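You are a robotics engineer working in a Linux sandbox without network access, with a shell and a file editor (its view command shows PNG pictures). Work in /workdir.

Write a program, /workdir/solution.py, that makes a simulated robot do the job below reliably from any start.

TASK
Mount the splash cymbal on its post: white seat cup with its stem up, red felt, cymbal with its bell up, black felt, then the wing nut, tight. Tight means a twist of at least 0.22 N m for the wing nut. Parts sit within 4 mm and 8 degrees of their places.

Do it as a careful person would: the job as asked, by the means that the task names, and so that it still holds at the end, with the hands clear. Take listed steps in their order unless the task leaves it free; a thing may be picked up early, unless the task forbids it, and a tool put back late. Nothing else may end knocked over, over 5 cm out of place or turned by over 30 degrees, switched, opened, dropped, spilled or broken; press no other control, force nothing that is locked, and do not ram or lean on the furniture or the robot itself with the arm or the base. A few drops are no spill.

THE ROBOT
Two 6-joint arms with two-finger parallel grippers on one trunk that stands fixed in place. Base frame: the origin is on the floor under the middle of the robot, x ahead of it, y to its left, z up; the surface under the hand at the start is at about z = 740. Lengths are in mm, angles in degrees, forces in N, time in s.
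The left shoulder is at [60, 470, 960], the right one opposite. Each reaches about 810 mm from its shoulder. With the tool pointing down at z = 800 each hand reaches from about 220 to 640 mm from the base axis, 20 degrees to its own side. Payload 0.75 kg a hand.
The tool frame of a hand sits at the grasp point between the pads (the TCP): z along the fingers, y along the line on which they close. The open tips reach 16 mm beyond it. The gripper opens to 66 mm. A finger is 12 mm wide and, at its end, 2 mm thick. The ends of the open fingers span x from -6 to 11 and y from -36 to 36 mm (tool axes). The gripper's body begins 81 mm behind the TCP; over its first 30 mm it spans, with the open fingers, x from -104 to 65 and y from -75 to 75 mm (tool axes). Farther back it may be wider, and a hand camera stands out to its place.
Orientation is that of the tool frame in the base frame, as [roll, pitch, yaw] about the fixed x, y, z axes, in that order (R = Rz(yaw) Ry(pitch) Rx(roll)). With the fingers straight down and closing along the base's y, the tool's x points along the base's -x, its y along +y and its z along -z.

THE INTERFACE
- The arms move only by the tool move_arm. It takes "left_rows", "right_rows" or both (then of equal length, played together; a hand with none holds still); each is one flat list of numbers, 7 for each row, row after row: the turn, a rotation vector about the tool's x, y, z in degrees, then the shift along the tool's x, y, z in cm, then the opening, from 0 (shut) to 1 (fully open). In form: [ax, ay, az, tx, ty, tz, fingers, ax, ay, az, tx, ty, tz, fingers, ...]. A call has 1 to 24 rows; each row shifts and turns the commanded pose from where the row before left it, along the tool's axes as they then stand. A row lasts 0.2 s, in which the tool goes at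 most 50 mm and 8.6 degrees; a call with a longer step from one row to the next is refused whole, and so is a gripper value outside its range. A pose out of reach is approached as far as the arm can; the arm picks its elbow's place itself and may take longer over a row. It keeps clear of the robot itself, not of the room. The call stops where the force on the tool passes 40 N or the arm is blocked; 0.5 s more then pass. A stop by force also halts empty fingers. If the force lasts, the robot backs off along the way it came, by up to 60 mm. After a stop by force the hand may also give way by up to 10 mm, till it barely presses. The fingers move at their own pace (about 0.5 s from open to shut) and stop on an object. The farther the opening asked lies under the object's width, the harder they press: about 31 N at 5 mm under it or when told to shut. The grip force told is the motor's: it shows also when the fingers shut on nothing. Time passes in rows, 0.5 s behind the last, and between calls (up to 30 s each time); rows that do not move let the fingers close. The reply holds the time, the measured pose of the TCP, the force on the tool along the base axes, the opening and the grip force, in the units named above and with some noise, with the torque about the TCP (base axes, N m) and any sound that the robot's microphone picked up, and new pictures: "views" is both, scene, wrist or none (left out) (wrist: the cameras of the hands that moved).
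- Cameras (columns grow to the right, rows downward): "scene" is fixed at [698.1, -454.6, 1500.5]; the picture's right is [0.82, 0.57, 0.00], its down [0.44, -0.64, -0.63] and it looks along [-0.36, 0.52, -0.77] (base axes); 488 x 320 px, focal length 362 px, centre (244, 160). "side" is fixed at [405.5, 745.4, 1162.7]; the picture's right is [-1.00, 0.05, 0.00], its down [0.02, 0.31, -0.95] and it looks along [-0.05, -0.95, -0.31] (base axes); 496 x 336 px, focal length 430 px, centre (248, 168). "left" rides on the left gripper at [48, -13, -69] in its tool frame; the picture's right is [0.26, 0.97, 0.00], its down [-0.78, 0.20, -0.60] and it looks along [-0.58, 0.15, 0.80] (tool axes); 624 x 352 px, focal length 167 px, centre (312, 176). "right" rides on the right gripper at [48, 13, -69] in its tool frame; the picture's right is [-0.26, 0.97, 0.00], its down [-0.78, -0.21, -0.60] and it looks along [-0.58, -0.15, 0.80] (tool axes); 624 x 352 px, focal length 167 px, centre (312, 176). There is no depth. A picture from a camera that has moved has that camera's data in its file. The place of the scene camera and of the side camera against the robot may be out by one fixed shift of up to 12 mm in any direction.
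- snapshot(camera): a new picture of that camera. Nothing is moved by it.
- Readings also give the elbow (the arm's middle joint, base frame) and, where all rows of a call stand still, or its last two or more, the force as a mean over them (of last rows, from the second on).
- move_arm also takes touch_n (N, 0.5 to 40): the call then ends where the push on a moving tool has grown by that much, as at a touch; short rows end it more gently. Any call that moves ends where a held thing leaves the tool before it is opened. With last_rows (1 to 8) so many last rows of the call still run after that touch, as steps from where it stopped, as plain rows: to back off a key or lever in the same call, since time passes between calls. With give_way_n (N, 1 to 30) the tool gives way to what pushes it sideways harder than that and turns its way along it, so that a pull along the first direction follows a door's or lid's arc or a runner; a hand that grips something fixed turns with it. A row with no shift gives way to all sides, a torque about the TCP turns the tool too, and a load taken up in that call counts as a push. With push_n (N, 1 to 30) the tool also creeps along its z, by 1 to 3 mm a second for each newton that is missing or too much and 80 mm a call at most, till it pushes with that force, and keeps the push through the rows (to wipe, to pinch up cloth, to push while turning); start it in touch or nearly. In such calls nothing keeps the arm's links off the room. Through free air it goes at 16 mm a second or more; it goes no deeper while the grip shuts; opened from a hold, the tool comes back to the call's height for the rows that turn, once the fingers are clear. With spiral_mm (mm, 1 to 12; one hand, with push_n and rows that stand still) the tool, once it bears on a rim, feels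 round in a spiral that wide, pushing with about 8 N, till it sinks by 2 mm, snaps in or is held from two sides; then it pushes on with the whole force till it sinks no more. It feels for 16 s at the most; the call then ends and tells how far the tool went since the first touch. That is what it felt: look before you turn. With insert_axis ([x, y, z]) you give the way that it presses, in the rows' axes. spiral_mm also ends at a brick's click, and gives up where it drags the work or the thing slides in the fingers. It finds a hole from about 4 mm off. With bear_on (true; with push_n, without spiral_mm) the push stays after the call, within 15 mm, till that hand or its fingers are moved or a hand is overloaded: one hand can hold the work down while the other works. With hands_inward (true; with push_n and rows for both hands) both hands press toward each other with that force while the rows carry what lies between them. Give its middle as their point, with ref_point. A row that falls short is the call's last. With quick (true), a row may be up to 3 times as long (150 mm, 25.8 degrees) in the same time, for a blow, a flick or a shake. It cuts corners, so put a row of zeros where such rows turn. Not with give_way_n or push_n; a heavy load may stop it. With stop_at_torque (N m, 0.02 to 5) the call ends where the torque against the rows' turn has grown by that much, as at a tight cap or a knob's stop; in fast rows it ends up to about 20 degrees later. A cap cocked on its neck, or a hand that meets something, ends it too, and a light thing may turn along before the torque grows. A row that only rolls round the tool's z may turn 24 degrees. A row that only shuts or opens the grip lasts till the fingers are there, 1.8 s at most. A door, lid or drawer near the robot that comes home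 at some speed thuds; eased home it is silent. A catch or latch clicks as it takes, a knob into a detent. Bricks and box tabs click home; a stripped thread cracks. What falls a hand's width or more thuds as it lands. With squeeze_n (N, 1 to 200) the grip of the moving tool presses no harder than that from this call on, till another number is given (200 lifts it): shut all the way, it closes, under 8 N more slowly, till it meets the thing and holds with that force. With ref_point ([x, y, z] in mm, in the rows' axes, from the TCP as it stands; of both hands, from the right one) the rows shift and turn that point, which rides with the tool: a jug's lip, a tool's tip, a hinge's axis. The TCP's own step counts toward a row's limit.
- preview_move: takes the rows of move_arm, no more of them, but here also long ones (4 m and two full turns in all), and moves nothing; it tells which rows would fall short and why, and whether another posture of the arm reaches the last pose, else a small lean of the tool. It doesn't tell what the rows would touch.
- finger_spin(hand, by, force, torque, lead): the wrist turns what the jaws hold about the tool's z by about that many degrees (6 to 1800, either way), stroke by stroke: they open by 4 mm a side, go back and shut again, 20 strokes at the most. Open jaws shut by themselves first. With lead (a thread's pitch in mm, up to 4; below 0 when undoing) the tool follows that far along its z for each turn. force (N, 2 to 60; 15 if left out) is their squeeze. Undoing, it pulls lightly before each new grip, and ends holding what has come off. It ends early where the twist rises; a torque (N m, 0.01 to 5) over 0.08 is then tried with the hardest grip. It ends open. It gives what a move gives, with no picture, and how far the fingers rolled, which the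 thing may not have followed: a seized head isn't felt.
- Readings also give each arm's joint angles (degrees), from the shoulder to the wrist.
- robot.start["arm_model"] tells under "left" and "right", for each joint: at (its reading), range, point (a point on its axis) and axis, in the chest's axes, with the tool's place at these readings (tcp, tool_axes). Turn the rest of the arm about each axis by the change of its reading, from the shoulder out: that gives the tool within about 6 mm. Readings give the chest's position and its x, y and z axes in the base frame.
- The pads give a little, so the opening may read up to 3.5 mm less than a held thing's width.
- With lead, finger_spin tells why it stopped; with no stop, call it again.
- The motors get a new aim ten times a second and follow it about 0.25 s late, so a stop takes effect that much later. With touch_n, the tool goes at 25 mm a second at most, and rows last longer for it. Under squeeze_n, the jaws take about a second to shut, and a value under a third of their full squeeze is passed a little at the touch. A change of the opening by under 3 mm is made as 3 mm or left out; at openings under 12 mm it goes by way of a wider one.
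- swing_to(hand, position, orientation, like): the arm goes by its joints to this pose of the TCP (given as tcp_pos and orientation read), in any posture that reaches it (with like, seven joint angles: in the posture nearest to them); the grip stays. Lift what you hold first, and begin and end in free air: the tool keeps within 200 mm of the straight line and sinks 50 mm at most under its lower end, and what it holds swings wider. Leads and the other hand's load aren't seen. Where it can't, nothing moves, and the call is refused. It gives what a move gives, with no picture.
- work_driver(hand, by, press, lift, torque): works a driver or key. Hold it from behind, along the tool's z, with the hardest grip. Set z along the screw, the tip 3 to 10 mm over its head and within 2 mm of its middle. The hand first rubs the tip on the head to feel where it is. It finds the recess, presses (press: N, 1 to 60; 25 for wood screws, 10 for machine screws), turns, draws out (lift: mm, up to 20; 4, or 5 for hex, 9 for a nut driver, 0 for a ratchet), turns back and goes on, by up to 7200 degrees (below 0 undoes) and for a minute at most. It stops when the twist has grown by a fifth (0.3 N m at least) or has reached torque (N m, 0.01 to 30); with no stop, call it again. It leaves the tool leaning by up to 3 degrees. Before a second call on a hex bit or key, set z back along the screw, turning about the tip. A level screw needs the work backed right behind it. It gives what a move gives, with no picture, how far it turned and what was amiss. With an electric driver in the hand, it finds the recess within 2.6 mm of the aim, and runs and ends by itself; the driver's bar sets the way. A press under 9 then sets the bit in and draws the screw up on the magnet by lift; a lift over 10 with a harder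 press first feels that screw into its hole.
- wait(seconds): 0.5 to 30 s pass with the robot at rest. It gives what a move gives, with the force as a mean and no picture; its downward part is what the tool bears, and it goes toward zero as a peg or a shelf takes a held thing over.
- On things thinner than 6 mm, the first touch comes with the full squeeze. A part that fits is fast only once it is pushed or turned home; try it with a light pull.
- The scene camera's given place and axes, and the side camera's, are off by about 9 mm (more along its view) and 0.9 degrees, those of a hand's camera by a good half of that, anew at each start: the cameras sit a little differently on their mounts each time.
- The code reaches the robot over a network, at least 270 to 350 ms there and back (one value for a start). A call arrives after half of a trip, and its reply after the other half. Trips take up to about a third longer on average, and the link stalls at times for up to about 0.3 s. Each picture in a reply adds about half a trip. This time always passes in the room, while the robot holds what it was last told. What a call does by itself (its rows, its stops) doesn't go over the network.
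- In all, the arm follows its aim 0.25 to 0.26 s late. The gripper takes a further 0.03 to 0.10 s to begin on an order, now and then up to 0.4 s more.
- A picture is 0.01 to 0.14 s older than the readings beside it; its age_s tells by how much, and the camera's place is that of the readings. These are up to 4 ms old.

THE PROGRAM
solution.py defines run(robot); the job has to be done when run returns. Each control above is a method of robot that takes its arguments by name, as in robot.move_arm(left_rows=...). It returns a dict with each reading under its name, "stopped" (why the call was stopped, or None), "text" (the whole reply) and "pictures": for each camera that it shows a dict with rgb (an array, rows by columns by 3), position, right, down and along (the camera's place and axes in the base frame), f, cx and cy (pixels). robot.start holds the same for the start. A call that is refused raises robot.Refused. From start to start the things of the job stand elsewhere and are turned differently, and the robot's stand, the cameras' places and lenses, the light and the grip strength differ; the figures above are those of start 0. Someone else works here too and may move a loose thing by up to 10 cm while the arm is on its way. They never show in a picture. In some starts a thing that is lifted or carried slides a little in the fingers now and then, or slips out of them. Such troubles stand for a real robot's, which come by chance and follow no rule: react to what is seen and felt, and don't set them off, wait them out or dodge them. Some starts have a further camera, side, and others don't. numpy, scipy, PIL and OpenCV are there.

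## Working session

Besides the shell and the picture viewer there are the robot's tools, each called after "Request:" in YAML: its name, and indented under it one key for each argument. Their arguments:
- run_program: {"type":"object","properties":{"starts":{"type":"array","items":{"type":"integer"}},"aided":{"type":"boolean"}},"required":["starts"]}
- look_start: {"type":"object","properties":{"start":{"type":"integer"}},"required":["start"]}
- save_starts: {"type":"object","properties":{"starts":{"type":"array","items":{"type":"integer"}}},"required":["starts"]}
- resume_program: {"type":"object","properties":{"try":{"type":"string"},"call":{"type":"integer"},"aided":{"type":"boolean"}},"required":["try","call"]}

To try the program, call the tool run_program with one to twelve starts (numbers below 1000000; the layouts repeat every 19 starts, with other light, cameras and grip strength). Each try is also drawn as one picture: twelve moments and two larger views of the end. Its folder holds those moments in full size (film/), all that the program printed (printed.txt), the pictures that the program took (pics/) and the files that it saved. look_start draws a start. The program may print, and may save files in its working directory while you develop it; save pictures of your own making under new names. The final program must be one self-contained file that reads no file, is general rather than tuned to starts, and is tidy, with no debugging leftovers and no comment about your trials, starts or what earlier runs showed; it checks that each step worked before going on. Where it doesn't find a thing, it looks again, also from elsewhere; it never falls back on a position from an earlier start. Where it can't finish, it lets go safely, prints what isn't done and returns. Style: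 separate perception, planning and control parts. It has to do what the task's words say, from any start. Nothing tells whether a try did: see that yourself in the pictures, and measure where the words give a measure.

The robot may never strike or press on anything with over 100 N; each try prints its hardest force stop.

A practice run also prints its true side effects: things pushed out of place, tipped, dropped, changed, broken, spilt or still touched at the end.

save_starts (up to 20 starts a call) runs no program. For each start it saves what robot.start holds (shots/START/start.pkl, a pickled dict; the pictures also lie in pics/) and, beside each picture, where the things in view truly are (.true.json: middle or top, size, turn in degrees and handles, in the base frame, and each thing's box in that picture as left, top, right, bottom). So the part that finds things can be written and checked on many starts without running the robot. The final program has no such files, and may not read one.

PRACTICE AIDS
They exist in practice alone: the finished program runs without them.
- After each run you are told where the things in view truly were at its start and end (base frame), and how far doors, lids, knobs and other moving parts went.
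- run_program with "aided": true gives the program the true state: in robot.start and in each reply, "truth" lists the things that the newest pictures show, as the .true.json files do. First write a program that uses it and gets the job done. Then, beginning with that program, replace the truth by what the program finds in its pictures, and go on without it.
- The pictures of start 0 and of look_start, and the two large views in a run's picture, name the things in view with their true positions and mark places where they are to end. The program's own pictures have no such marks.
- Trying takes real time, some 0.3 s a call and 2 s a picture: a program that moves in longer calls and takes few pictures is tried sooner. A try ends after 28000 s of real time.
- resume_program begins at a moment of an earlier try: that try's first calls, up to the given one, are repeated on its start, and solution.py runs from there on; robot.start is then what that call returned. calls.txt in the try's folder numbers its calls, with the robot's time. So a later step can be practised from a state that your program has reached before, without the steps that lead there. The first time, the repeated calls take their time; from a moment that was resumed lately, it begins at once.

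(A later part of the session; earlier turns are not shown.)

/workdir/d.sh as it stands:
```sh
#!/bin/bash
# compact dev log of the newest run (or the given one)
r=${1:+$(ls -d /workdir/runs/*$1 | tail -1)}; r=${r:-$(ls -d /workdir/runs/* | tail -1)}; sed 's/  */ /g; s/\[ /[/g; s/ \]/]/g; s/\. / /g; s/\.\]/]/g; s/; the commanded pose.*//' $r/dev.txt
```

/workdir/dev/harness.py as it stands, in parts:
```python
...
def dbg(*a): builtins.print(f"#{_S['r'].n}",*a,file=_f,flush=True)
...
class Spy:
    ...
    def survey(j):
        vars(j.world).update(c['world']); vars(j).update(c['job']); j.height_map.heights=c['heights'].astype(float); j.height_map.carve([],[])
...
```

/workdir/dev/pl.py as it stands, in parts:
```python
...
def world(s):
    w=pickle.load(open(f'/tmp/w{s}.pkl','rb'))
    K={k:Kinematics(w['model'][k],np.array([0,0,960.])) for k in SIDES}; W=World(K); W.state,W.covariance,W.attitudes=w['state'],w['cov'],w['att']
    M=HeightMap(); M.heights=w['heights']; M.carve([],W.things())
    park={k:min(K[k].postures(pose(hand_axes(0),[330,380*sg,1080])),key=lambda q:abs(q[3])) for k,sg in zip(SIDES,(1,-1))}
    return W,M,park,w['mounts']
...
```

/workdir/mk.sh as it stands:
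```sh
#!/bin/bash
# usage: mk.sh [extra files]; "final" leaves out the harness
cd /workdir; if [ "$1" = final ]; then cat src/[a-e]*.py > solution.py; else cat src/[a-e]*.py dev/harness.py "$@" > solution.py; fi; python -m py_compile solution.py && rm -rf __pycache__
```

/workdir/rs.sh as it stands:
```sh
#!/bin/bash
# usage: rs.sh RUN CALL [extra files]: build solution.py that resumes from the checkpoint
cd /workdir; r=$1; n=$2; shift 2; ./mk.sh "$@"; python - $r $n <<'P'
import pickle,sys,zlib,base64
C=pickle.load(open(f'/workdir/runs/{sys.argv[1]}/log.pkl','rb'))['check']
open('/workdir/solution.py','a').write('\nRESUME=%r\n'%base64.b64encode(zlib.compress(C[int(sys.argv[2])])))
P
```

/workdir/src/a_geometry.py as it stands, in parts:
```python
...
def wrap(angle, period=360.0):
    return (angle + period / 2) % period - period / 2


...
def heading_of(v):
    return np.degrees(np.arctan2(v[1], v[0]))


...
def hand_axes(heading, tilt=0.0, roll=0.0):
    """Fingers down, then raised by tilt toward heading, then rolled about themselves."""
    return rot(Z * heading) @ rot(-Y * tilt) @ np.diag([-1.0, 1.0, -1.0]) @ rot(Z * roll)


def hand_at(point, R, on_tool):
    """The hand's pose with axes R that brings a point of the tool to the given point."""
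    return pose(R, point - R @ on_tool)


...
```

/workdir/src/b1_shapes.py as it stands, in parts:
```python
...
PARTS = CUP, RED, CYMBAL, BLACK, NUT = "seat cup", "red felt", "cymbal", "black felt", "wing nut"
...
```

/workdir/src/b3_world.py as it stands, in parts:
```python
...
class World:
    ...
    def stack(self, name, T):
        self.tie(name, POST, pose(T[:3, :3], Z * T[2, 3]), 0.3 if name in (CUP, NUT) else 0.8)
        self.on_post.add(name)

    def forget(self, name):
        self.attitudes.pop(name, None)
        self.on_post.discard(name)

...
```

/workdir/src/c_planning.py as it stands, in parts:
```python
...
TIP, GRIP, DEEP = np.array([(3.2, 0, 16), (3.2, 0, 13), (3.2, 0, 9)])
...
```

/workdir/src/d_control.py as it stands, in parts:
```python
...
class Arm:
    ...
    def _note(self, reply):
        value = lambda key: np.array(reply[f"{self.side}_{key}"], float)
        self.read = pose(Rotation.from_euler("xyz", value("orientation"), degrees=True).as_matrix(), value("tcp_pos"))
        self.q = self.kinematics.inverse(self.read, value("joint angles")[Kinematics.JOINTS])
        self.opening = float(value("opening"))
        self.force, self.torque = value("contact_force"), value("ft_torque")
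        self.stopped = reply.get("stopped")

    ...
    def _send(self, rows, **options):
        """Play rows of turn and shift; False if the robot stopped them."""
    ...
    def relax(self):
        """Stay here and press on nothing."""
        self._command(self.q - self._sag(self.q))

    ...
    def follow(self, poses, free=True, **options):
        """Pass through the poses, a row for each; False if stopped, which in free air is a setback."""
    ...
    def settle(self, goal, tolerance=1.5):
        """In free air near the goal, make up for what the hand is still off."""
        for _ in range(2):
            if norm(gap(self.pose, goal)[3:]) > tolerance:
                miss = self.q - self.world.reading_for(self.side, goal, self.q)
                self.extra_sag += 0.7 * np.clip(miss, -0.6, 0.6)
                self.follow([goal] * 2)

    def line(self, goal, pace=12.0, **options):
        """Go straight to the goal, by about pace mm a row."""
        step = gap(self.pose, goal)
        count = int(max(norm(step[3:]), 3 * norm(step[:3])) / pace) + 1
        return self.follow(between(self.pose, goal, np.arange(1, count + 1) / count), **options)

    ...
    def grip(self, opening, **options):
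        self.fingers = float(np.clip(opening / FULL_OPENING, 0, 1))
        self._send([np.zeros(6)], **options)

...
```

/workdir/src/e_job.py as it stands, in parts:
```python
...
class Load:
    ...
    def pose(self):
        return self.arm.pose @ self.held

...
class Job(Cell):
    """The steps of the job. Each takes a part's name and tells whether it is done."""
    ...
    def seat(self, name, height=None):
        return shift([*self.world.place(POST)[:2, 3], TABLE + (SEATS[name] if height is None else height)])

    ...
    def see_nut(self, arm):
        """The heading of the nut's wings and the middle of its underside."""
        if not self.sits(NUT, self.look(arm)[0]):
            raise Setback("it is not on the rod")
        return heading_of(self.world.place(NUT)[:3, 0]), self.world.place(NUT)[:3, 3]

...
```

```bash
cd /workdir; ./d.sh _start1 | grep -E "onpost wing|STEP" | cut -c1-100 | awk '{print $1,$9,$10, $(NF-2),$NF}' | tr '\n' ';'; echo; ./d.sh _start2 | grep -E "onpost wing|STEP|orbit" | cut -c1-100 | awk '{print $1,$9, $NF}' | tr '\n' ';'; echo;  ./d.sh _start2 | grep orbit | head -1; ./d.sh _start0 | grep -E "onpost wing|STEP|orbit" | cut -c1-100 | awk '{print $1,$9, $NF}' | tr '\n' ';'
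```

```text
#30   wing make_ready;#54   black make_ready;#83   red mount;#110   STEP mount_cymbal;#152   black mount;#176   wing fasten;#201 y150 t1 y150 z111;#204 y150 t1 y150 z111;#210 y97 t1 y97 z111;#215 y24 t1 y25 z111;#220 y114 t0 y-66 z111;#225 y23 t1 y-156 z110;#230 y115 t1 y114 z110;#235 y19 t2 y23 z110;#240 y114 t2 y-67 z110;#245 y21 t1 y-157 z109;#250 y113 t1 y113 z109;#255 y21 t1 y23 z109;#260 y113 t1 y-66 z108;#265 y22 t1 y-156 z108;#270 y114 t1 y114 z108;#275 y19 t2 y23 z107;#280 y114 t1 y-67 z107;#285 y20 t2 y-157 z107;#290 y113 t1 y113 z106;#295 y22 t2 y24 z106;#303 y115 t1 y-65 z106;#308 y22 t1 y-156 z105;#316 y114 t1 y114 z105;#324 y20 t3 y24 z105;#332 y115 t1 y-66 z105;#340 y23 t1 y-156 z104;#348 y115 t1 y115 z104;#356 y26 t1 y28 z104;#363 y21 t2 y23 z104;#372 y10 t1 y10 z104;#380 y1 t1 y2 z104;#389 y155 t1 y-23 z104;#396 y144 t1 y-35 z104;#402 y135 t1 y-44 z104;#408 y128 t3 y-51 z104;#416 y117 t1 y-62 z104;#423 y101 t2 y-79 z103;#430 y116 t2 y-64 z104;#433 y117 t1 y-64 z104;#441 y124 t2 y-56 z103;#448 y130 t1 y-51 z104;#451 y131 t3 y-51 z104;#457 y122 t1 y-58 z104;#463 y171 t2 y-9 z104;#474 y157 t1 y-22 z103;#483 y148 t1 y-31 z104;#490 y139 t1 y-40 z104;#496 y117 t0 y-63 z103;#503 y136 t2 y-45 z104;#509 y114 t0 y-66 z103;#516 y141 t1 y-39 z104;#522 y130 t3 y-49 z104;#528 y124 t0 y-56 z104;#534 y116 t1 y-64 z104;#542 y115 t0 y-66 z103;#550 y114 t1 y-66 z103;#558 y111 t1 y-70 z104;
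#31  make_ready;#79  make_ready;#107  mount;#138  mount_cymbal;#180  mount;#206  fasten;#229 y40 z111;#229  46;#232 y40 z111;#238 y159 z111;#243 y84 z111;#248 y174 z111;#253 y82 z110;#258 y175 z110;#263 y86 z110;#268 y175 z109;#273 y82 z109;#278 y175 z109;#283 y86 z108;#288 y175 z108;#293 y84 z108;#298 y175 z108;#303 y86 z107;#308 y174 z107;#313 y86 z107;#318 y174 z106;#326 y85 z106;#331 y174 z106;#336 y85 z105;#344 y175 z105;#352 y88 z105;#360 y176 z104;#368 y84 z104;#376 y7 z104;#382 y29 z104;#388 y168 z104;#396 y151 z104;#396  46;#400 y153 z104;#410 y93 z103;#419 y86 z104;#427 y81 z103;#435 y68 z103;#443 y56 z104;#452 y40 z104;#459 y12 z104;#466 y8 z104;#472 y176 z103;#480 y36 z104;#488 y-1 z104;#496 y177 z103;#505 y15 z104;#505  46;#509 y16 z104;#517 y177 z104;#523 y9 z104;#529 y7 z104;#536 y177 z103;#544 y6 z103;#552 y29 z104;#552  46;#556 y29 z104;#564 y8 z104;#570 y177 z103;#578 y29 z104;#587 y21 z104;#594 y17 z104;#600 y176 z103;#607 y34 z104;#615 y30 z104;#623 y3 z103;#629 y33 z104;#638 y177 z104;#646 y177 z103;
#229 PLAN orbit right 23 43 46
#31  make_ready;#81  make_ready;#105  mount;#130  mount_cymbal;#175  mount;#199  fasten;#440 y10 z111;#440  46;#445 y10 z111;#451 y160 z111;#456 y86 z111;#461 y174 z111;#466 y85 z110;#471 y174 z110;#476 y86 z110;#481 y175 z109;#486 y87 z109;#491 y175 z109;#496 y86 z108;#501 y175 z108;#506 y85 z108;#511 y175 z108;#516 y85 z107;#521 y175 z107;#529 y87 z107;#534 y174 z106;
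```

```bash
cd /workdir; cat > dev/x1.py <<'E'

def _exp(j):
    R=_S['r']; arm=j.arms['left']; arm._note(R.r.start if 'left_tcp_pos' in R.r.start else R.wait(seconds=0.5)); 
    other=j.arms['right']; other._note(R.wait(seconds=0.5)); other.aim=other.q.copy(); arm._note(R.last); arm.fingers=1; arm.relax(); R.n=349
    w=j.world; w.forget(NUT); wings,nut=j.see_nut(arm); wings,nut=j.see_nut(arm)
    H=lambda az,h=10.5,on=GRIP: hand_at(nut+Z*h,hand_axes(az,0),on)
    def M(): r=R.wait(seconds=0.5); return r['left_ft_torque'][2]
    def spin(total,step,tag):
        out=[]
        for k in range(int(total/step)):
            arm._send([np.r_[0,0,step,0,0,0]]); out.append(f'{heading_of(arm.pose[:3,1])-90:.0f}:{arm.torque[2]:.2f}'+(f'/{arm.opening:.0f}' if tag!='fork' else ''))
            if abs(arm.torque[2])>0.9 or arm.stopped: break
        dbg(tag,*out); arm.relax(); arm.grip(66)
    def go(az,*a):
        now=wrap(heading_of(arm.pose[:3,1])-90+60)-60
        arm.follow([H(x,*a) for x in np.linspace(now,az,25)]); arm.settle(H(az,*a),1)
    arm.line(H(heading_of(arm.pose[:3,1])-90,14),5)
    a=wrap(wings-20,180)+20; go(a-30); arm.grip(25); spin(90,6,'fork'); wings,nut=j.see_nut(arm)
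    a=wrap(wings,180); go(a+15); arm.grip(0,squeeze_n=200); spin(40,2.5,'boss'); wings,nut=j.see_nut(arm)
    a=wrap(wings+90,180); go(a,20.5,DEEP); arm.grip(40); spin(25,2.5,'tips'); wings,nut=j.see_nut(arm)
    a=wrap(wings-20,180)+20; go(a-30); arm.grip(25); spin(130,5,'fork'); wings,nut=j.see_nut(arm)
    a=wrap(wings,180); go(a+15); arm.grip(0,squeeze_n=200); spin(30,2.5,'boss'); wings,nut=j.see_nut(arm)
    a=wrap(wings+90,180); go(a,20.5,DEEP); arm.grip(40); spin(30,2,'tips'); wings,nut=j.see_nut(arm)
def _jr(j):
    j.survey()
    for n in PARTS[:4]: j.world.stack(n,j.seat(n))
    _exp(j)
Job.run=_jr
E
./rs.sh 029_start1 176 dev/x1.py
```

```text
(no output)
```

Request:
resume_program:
  try: "029_start1"
  call: 348
  aided: true

```text
start 1: the program ran to its end; ended at 900 s after 133 calls; force stops 0; side effects: none; picture: runs/030_start1/film.png
truly, at the start (base frame, mm): seat cup middle [379.0, 36.0, 756.0], turned 58.0 degrees; red cymbal felt middle [463.0, 203.0, 746.0], turned -75.0 degrees; splash cymbal middle [469.0, 321.0, 794.0], turned -111.0 degrees; black cymbal felt middle [352.0, -152.0, 746.0], turned -17.0 degrees; wing nut middle [506.0, -117.0, 750.0], turned -67.0 degrees; cymbal rest middle [469.0, 321.0, 775.0], turned -111.0 degrees; amplifier leaflet middle [696.0, 320.0, 873.0], turned 90.0 degrees; brass base plate middle [450.0, -315.0, 761.0], turned -90.0 degrees
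truly, at the end (base frame, mm): seat cup middle [510.0, 100.0, 826.0], turned 151.0 degrees; red cymbal felt middle [510.0, 100.0, 824.0], turned -180.0 degrees; splash cymbal middle [511.0, 101.0, 822.0], turned -112.0 degrees; black cymbal felt middle [511.0, 100.0, 837.0], turned 77.0 degrees; wing nut middle [510.0, 100.0, 856.0], turned -48.0 degrees; white spacer middle [430.0, -455.0, 747.0], turned -90.0 degrees; cymbal rest middle [469.0, 322.0, 775.0], turned -112.0 degrees; brass base plate middle [450.0, -315.0, 761.0], turned -90.0 degrees; pickup cover middle [555.0, -315.0, 748.0], turned -93.0 degrees
```

```bash
cd /workdir; ./d.sh | grep -v look | cut -c1-420
```

```text
#350 onpost wing nut 0.48 [0.2 -1.7 -0.5] y114 t0 true [510 100 857] y114 t0 z104
#351 onpost wing nut 0.48 [0.1 -1.6 -0.6] y114 t0 true [510 100 857] y114 t0 z104
#356 settle [-0.9 -2.1 3] [1.4 0.1 2.1]
#372 fork -101:0.02 -107:0.00 -113:0.04 -119:0.08 -125:0.05 -131:0.08 -137:0.06 -143:0.07 -149:0.15 -154:0.13 -160:0.05 -166:0.10 -173:0.11 -178:0.13 -185:0.07
#375 onpost wing nut 0.38 [1.2 -0.1 3.3] y23 t1 true [510 100 856] y23 t0 z103
#379 move l [510.8 102.2 864.6] miss [0.6 1 0.1 -4 1.1 -5.6] F [-7.3 5.7 -0.7]
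#380 move l [519.3 98.1 877.5] miss [-0.7 -1.3 -0.4 4.5 -3 7.3] F [-1.1 1.5 -1.5]
#380 settle [2.1 0.9 1.7] [4.5 -3 7.3]
#381 grip 0.0
#397 boss 36:-0.02/0 33:-0.02/0 31:0.00/0 28:0.00/0 26:0.00/0 23:-0.01/0 21:0.01/0 18:0.03/0 16:-0.01/0 13:0.02/0 10:-0.01/0 8:0.04/0 6:0.01/0 3:-0.01/0 1:0.00/0 -2:0.00/0
#400 onpost wing nut 0.41 [0.8 -0.2 -1.4] y23 t1 true [510 100 857] y23 t0 z104
#403 settle [1 -1.9 2.6] [0.6 -0.2 0]
#414 tips -69:0.06/46 -71:0.08/46 -74:0.05/46 -77:0.05/46 -79:0.09/46 -82:0.04/46 -84:0.08/46 -87:0.01/46 -89:0.04/46 -92:0.06/46
#417 onpost wing nut 0.44 [-0.4 -1.3 -2] y-2 t2 true [510 100 857] y-1 t0 z104
#421 move l [512.5 99.6 859.7] miss [0.6 0.7 -0.1 -2.5 2.3 -5.3] F [1.9 -1.4 0.4]
#438 fork -37:0.02 -43:0.02 -47:0.16 -51:0.08 -57:0.04 -62:0.06 -67:0.05 -72:0.05 -77:0.05 -82:0.06 -87:0.14 -92:0.02 -97:0.13 -102:0.13 -106:0.53 -107:1.49
#441 onpost wing nut 0.53 [-0.9 -1 -1.7] y121 t2 true [510 100 856] y-58 t0 z103
#444 grip 20.8
#456 boss -46:0.14/21 -48:0.09/21 -51:0.06/21 -54:0.07/20 -56:0.09/20 -58:0.15/20 -61:0.24/20 -62:0.28/20 -65:0.30/20 -68:0.26/21 -71:0.23/21 -73:0.23/21
#459 onpost wing nut 0.48 [-0.4 -0 -0.5] y121 t2 true [510 100 856] y-58 t0 z103
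#463 settle [0.4 1.5 1.5] [0.9 -1.5 2.4]
#473 ! move_arm stopped in row 1 (left hand): the held thing left the tool
#473 tips 31:0.38/46 29:0.43/46 27:0.38/46 25:0.36/46 23:0.34/46 21:0.19/46 18:0.04/43 16:0.08/43 14:-0.01/41
#476 onpost wing nut 0.45 [-0.3 0.4 -1.3] y132 t1 true [510 100 856] y-48 t0 z103
#477 move l [512.8 99.8 912.6] miss [0 0.2 -0.1 -0.9 0.4 -8.4] F [-1.2 1.3 0.3]
#480 END t 899.5
```

```bash
cd /workdir; python - <<'E'
s=open('dev/x1.py').read()
a=s.index("    a=wrap(wings-20,180)+20; go(a-30); arm.grip(25); spin(90"); b=s.index('def _jr')
s=s[:a]+'''    def fine(n,step=0.4):
        out=[]
        for k in range(n):
            arm._send([np.r_[0,0,step,0,0,0]]); out.append(f'{arm.torque[2]:.2f}')
            if abs(arm.torque[2])>1.2: break
        dbg(f'{heading_of(arm.pose[:3,1])-90+47:.1f}',*out)
    a=wrap(wings-20,180)+20; go(a-30); arm.grip(25)
    arm._send([np.r_[0,0,5,0,0,0]]*3)
    for k in range(9):
        arm._send([np.r_[0,0,3,0,0,0]]*5); fine(9)
        if abs(arm.torque[2])>1.2: break
    for k in range(4):
        fine(14)
        if abs(arm.torque[2])>1.2: break
    arm._send([np.r_[0,0,-3,0,0,0]]*2); j.see_nut(arm)
    arm._send([np.r_[0,0,-3,0,0,0]]*28); j.see_nut(arm)
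    for k in range(3): fine(14,-0.4)
    j.see_nut(arm)
    for k in range(5): arm._send([np.r_[0,0,-3,0,0,0]]*7); fine(9,-0.4)
    arm.relax(); arm.grip(66); j.see_nut(arm)
'''+s[b:]
open('dev/x1.py','w').write(s)
E
./rs.sh 029_start1 176 dev/x1.py
```

```text
(no output)
```

Request:
resume_program:
  try: "029_start1"
  call: 348
  aided: true

```text
start 1: the program ran to its end; ended at 1017 s after 262 calls; force stops 0; side effects: none; picture: runs/031_start1/film.png
truly, at the start (base frame, mm): seat cup middle [379.0, 36.0, 756.0], turned 58.0 degrees; red cymbal felt middle [463.0, 203.0, 746.0], turned -75.0 degrees; splash cymbal middle [469.0, 321.0, 794.0], turned -111.0 degrees; black cymbal felt middle [352.0, -152.0, 746.0], turned -17.0 degrees; wing nut middle [506.0, -117.0, 750.0], turned -67.0 degrees; cymbal rest middle [469.0, 321.0, 775.0], turned -111.0 degrees; amplifier leaflet middle [696.0, 320.0, 873.0], turned 90.0 degrees; brass base plate middle [450.0, -315.0, 761.0], turned -90.0 degrees
truly, at the end (base frame, mm): splash cymbal middle [510.0, 101.0, 822.0], turned -111.0 degrees; black cymbal felt middle [511.0, 100.0, 838.0], turned 78.0 degrees; wing nut middle [510.0, 100.0, 856.0], turned 89.0 degrees; white spacer middle [430.0, -455.0, 747.0], turned -90.0 degrees; cymbal rest middle [469.0, 322.0, 775.0], turned -112.0 degrees; brass base plate middle [450.0, -315.0, 761.0], turned -90.0 degrees; pickup cover middle [555.0, -315.0, 748.0], turned -93.0 degrees
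```

```bash
cd /workdir; ./d.sh | grep -v look | cut -c1-420
```

```text
#350 onpost wing nut 0.47 [0.1 -1.6 -0.4] y114 t0 true [510 100 857] y114 t0 z104
#351 onpost wing nut 0.47 [-0.4 -0.8 0.3] y115 t0 true [510 100 857] y114 t0 z104
#356 settle [-0.8 -2.2 1.3] [0.7 -0.2 2]
#368 -81.5 0.09 0.09 0.05 0.06 0.02 0.04 0.03 0.04 0.03
#378 -100.3 0.00 0.01 0.01 -0.02 0.06 0.00 -0.01 0.03 0.02
#388 -118.7 0.06 0.06 -0.01 0.00 -0.02 -0.02 0.00 0.03 0.00
#398 -137.4 0.01 0.03 -0.02 -0.02 0.02 -0.01 0.01 -0.01 0.00
#408 -155.8 -0.02 0.00 0.01 0.01 0.00 0.00 0.05 -0.02 0.01
#409 ! move_arm left hand out of reach, approached as far as the arm can: row 4 (row 4: joint 6 at its end (1 is at the shoulder); short by 1.0 mm and 3.0 degrees)
#418 -165.6 0.01 0.03 0.00 -0.01 0.00 0.02 0.00 0.01 0.00
#419 ! move_arm left hand out of reach, approached as far as the arm can: row 1 (row 1: joint 6 at its end (1 is at the shoulder); short by 2.0 mm and 3.0 degrees)
#428 -166.3 0.01 -0.02 0.01 -0.01 -0.03 -0.03 0.02 0.01 0.00
#429 ! move_arm left hand out of reach, approached as far as the arm can: row 1 (row 1: joint 6 at its end (1 is at the shoulder); short by 1.0 mm and 3.0 degrees)
#438 -167.1 0.02 0.04 0.01 -0.01 0.02 0.03 0.04 0.01 0.02
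#439 ! move_arm left hand out of reach, approached as far as the arm can: row 1 (row 1: joint 6 at its end (1 is at the shoulder); short by 1.0 mm and 3.0 degrees)
#448 -167.5 0.01 -0.01 0.02 -0.03 0.03 0.03 0.00 0.03 -0.01
#462 -168.5 0.02 0.05 -0.01 0.02 0.05 0.00 0.03 0.05 0.09 0.08 0.03 0.09 0.06 0.09
#476 -170.7 0.08 0.05 0.05 0.04 0.07 0.09 0.04 0.12 0.02 0.02 0.00 -0.02 0.01 -0.01
#490 -172.5 0.00 0.01 0.00 0.04 0.02 -0.01 0.00 0.00 0.03 0.02 -0.01 0.00 0.02 0.00
#504 -174.0 -0.02 0.01 0.02 0.03 0.04 -0.03 0.02 0.02 0.02 0.02 0.04 0.00 0.01 0.01
#506 onpost wing nut 0.51 [-0.1 -0.7 -0] y88 t2 true [510 100 856] y89 t0 z104
#509 onpost wing nut 0.58 [-0.9 -0.1 0.6] y90 t3 true [510 100 856] y89 t0 z104
#523 -79.6 0.02 -0.01 -0.01 -0.03 -0.02 -0.01 -0.01 0.00 0.02 0.00 0.01 -0.03 -0.03 0.02
#537 -74.3 -0.02 0.02 -0.01 -0.05 0.01 0.03 -0.04 -0.02 0.01 -0.03 0.04 -0.04 -0.01 0.00
#551 -68.5 -0.02 0.04 -0.02 -0.03 0.01 -0.01 0.03 0.00 0.00 -0.01 0.05 0.02 -0.04 0.04
#552 onpost wing nut 0.47 [0.5 -0.3 -1.9] y88 t0 true [510 100 856] y89 t0 z104
#562 -44.0 0.01 0.02 -0.01 -0.04 0.00 0.01 -0.03 0.01 0.02
#572 -19.0 -0.02 -0.01 -0.01 -0.01 -0.02 -0.04 0.00 -0.06 -0.07
#582 5.8 -0.08 0.03 -0.07 0.00 -0.05 -0.06 0.00 -0.03 -0.03
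#592 30.4 0.00 -0.05 -0.02 -0.03 -0.03 0.00 -0.04 0.04 -0.03
#602 54.9 -0.03 -0.02 0.00 0.02 0.04 0.02 0.04 0.00 0.00
#605 onpost wing nut 0.23 [-0.2 1 -1.2] y83 t1 true [510 100 856] y89 t0 z104
#609 END t 1017.0
```

```bash
cd /workdir; sed -i 's/    a=wrap(wings-20,180)+20; go(a-30); arm.grip(25)$/    a=wings%180; go(a-30); arm.grip(25)/; s/for k in range(9):/for k in range(11):/' dev/x1.py; ./rs.sh 029_start1 176 dev/x1.py
```

```text
(no output)
```

Request:
resume_program:
  try: "029_start1"
  call: 348
  aided: true

```text
start 1: the program ran to its end; ended at 1043 s after 283 calls; force stops 0; side effects: none; picture: runs/032_start1/film.png
truly, at the start (base frame, mm): seat cup middle [379.0, 36.0, 756.0], turned 58.0 degrees; red cymbal felt middle [463.0, 203.0, 746.0], turned -75.0 degrees; splash cymbal middle [469.0, 321.0, 794.0], turned -111.0 degrees; black cymbal felt middle [352.0, -152.0, 746.0], turned -17.0 degrees; wing nut middle [506.0, -117.0, 750.0], turned -67.0 degrees; cymbal rest middle [469.0, 321.0, 775.0], turned -111.0 degrees; amplifier leaflet middle [696.0, 320.0, 873.0], turned 90.0 degrees; brass base plate middle [450.0, -315.0, 761.0], turned -90.0 degrees
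truly, at the end (base frame, mm): splash cymbal middle [510.0, 101.0, 822.0], turned -111.0 degrees; black cymbal felt middle [511.0, 100.0, 838.0], turned 78.0 degrees; wing nut middle [510.0, 100.0, 856.0], turned 98.0 degrees; white spacer middle [430.0, -455.0, 747.0], turned -90.0 degrees; cymbal rest middle [469.0, 322.0, 775.0], turned -112.0 degrees; brass base plate middle [450.0, -315.0, 761.0], turned -90.0 degrees; pickup cover middle [555.0, -315.0, 748.0], turned -93.0 degrees
```

```bash
cd /workdir; ./d.sh | grep -v look | cut -c1-220
```

```text
#350 onpost wing nut 0.45 [-0.5 -0.8 0.1] y115 t1 true [510 100 857] y114 t0 z104
#351 onpost wing nut 0.48 [0.1 -1.5 -0.4] y114 t0 true [510 100 857] y114 t0 z104
#367 98.7 0.15 0.16 0.23 0.27 0.27 0.32 0.31 0.11 0.01
#377 80.5 0.04 0.04 0.04 0.03 0.07 0.04 0.03 0.06 0.04
#387 61.5 0.08 0.04 0.06 0.05 0.09 0.02 0.04 0.05 0.06
#397 43.1 0.01 0.04 0.01 0.06 0.00 0.01 -0.02 0.01 0.02
#407 24.4 0.05 0.06 -0.01 0.05 0.03 0.02 0.07 0.03 0.06
#417 5.7 0.01 0.01 0.04 0.00 0.02 -0.01 0.02 0.02 0.01
#427 -13.2 0.00 0.03 0.00 0.02 0.01 0.02 0.02 0.01 0.01
#437 -31.4 0.00 -0.01 0.06 0.05 0.04 0.01 0.00 0.02 0.06
#447 -50.0 0.02 0.01 -0.01 -0.02 0.01 0.00 0.01 0.01 -0.01
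#457 -68.6 0.02 0.00 0.00 0.03 0.03 0.01 0.00 0.01 0.01
#467 -87.4 0.02 0.02 0.02 -0.01 0.00 0.03 0.02 0.00 0.03
#481 -93.2 -0.01 0.03 0.00 -0.05 -0.02 -0.01 0.03 -0.01 0.02 0.00 -0.01 0.01 -0.02 -0.01
#495 -99.0 -0.02 0.04 0.04 0.02 -0.04 -0.04 0.02 0.01 0.03 0.04 0.01 0.00 0.00 0.02
#509 -104.2 0.01 0.03 -0.03 0.04 0.03 0.05 0.04 0.00 0.01 -0.01 -0.01 -0.02 -0.03 0.02
#523 -109.8 -0.01 -0.02 0.01 0.02 0.00 0.01 0.03 0.03 0.01 -0.01 0.03 0.04 0.05 0.02
#525 onpost wing nut 0.51 [0.7 0.1 2.3] y33 t1 true [510 100 857] y33 t0 z104
#528 onpost wing nut 0.49 [0.1 -0.3 -0.8] y71 t3 true [510 100 856] y71 t0 z104
#542 -14.9 -0.01 0.02 -0.07 0.00 0.02 -0.01 -0.01 -0.01 -0.02 -0.03 -0.02 -0.04 -0.02 0.00
#556 -9.1 0.00 0.02 -0.01 0.02 -0.04 0.01 -0.04 -0.01 -0.04 -0.04 0.00 0.01 -0.01 0.00
#570 -3.6 -0.02 0.00 -0.08 -0.03 -0.03 -0.05 -0.02 -0.05 -0.01 0.01 -0.02 -0.03 -0.02 -0.02
#571 onpost wing nut 0.40 [0.1 -0.5 -1.1] y80 t2 true [510 100 856] y79 t0 z104
#581 21.0 -0.01 -0.04 0.01 0.02 -0.01 0.00 0.00 0.00 -0.01
#591 45.4 -0.03 0.00 0.01 0.00 0.02 -0.05 -0.02 0.03 -0.01
#601 70.1 -0.04 0.02 -0.03 -0.01 -0.02 -0.01 -0.02 -0.04 -0.02
#611 94.5 -0.04 0.00 -0.01 0.03 -0.05 0.01 -0.02 -0.05 -0.05
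#621 119.2 -0.02 -0.02 0.01 -0.02 -0.07 -0.02 -0.03 -0.01 -0.04
#624 onpost wing nut 0.47 [-0.7 -0.5 -0] y97 t1 true [510 100 856] y98 t0 z104
#627 route 3
#630 END t 1043.3
```

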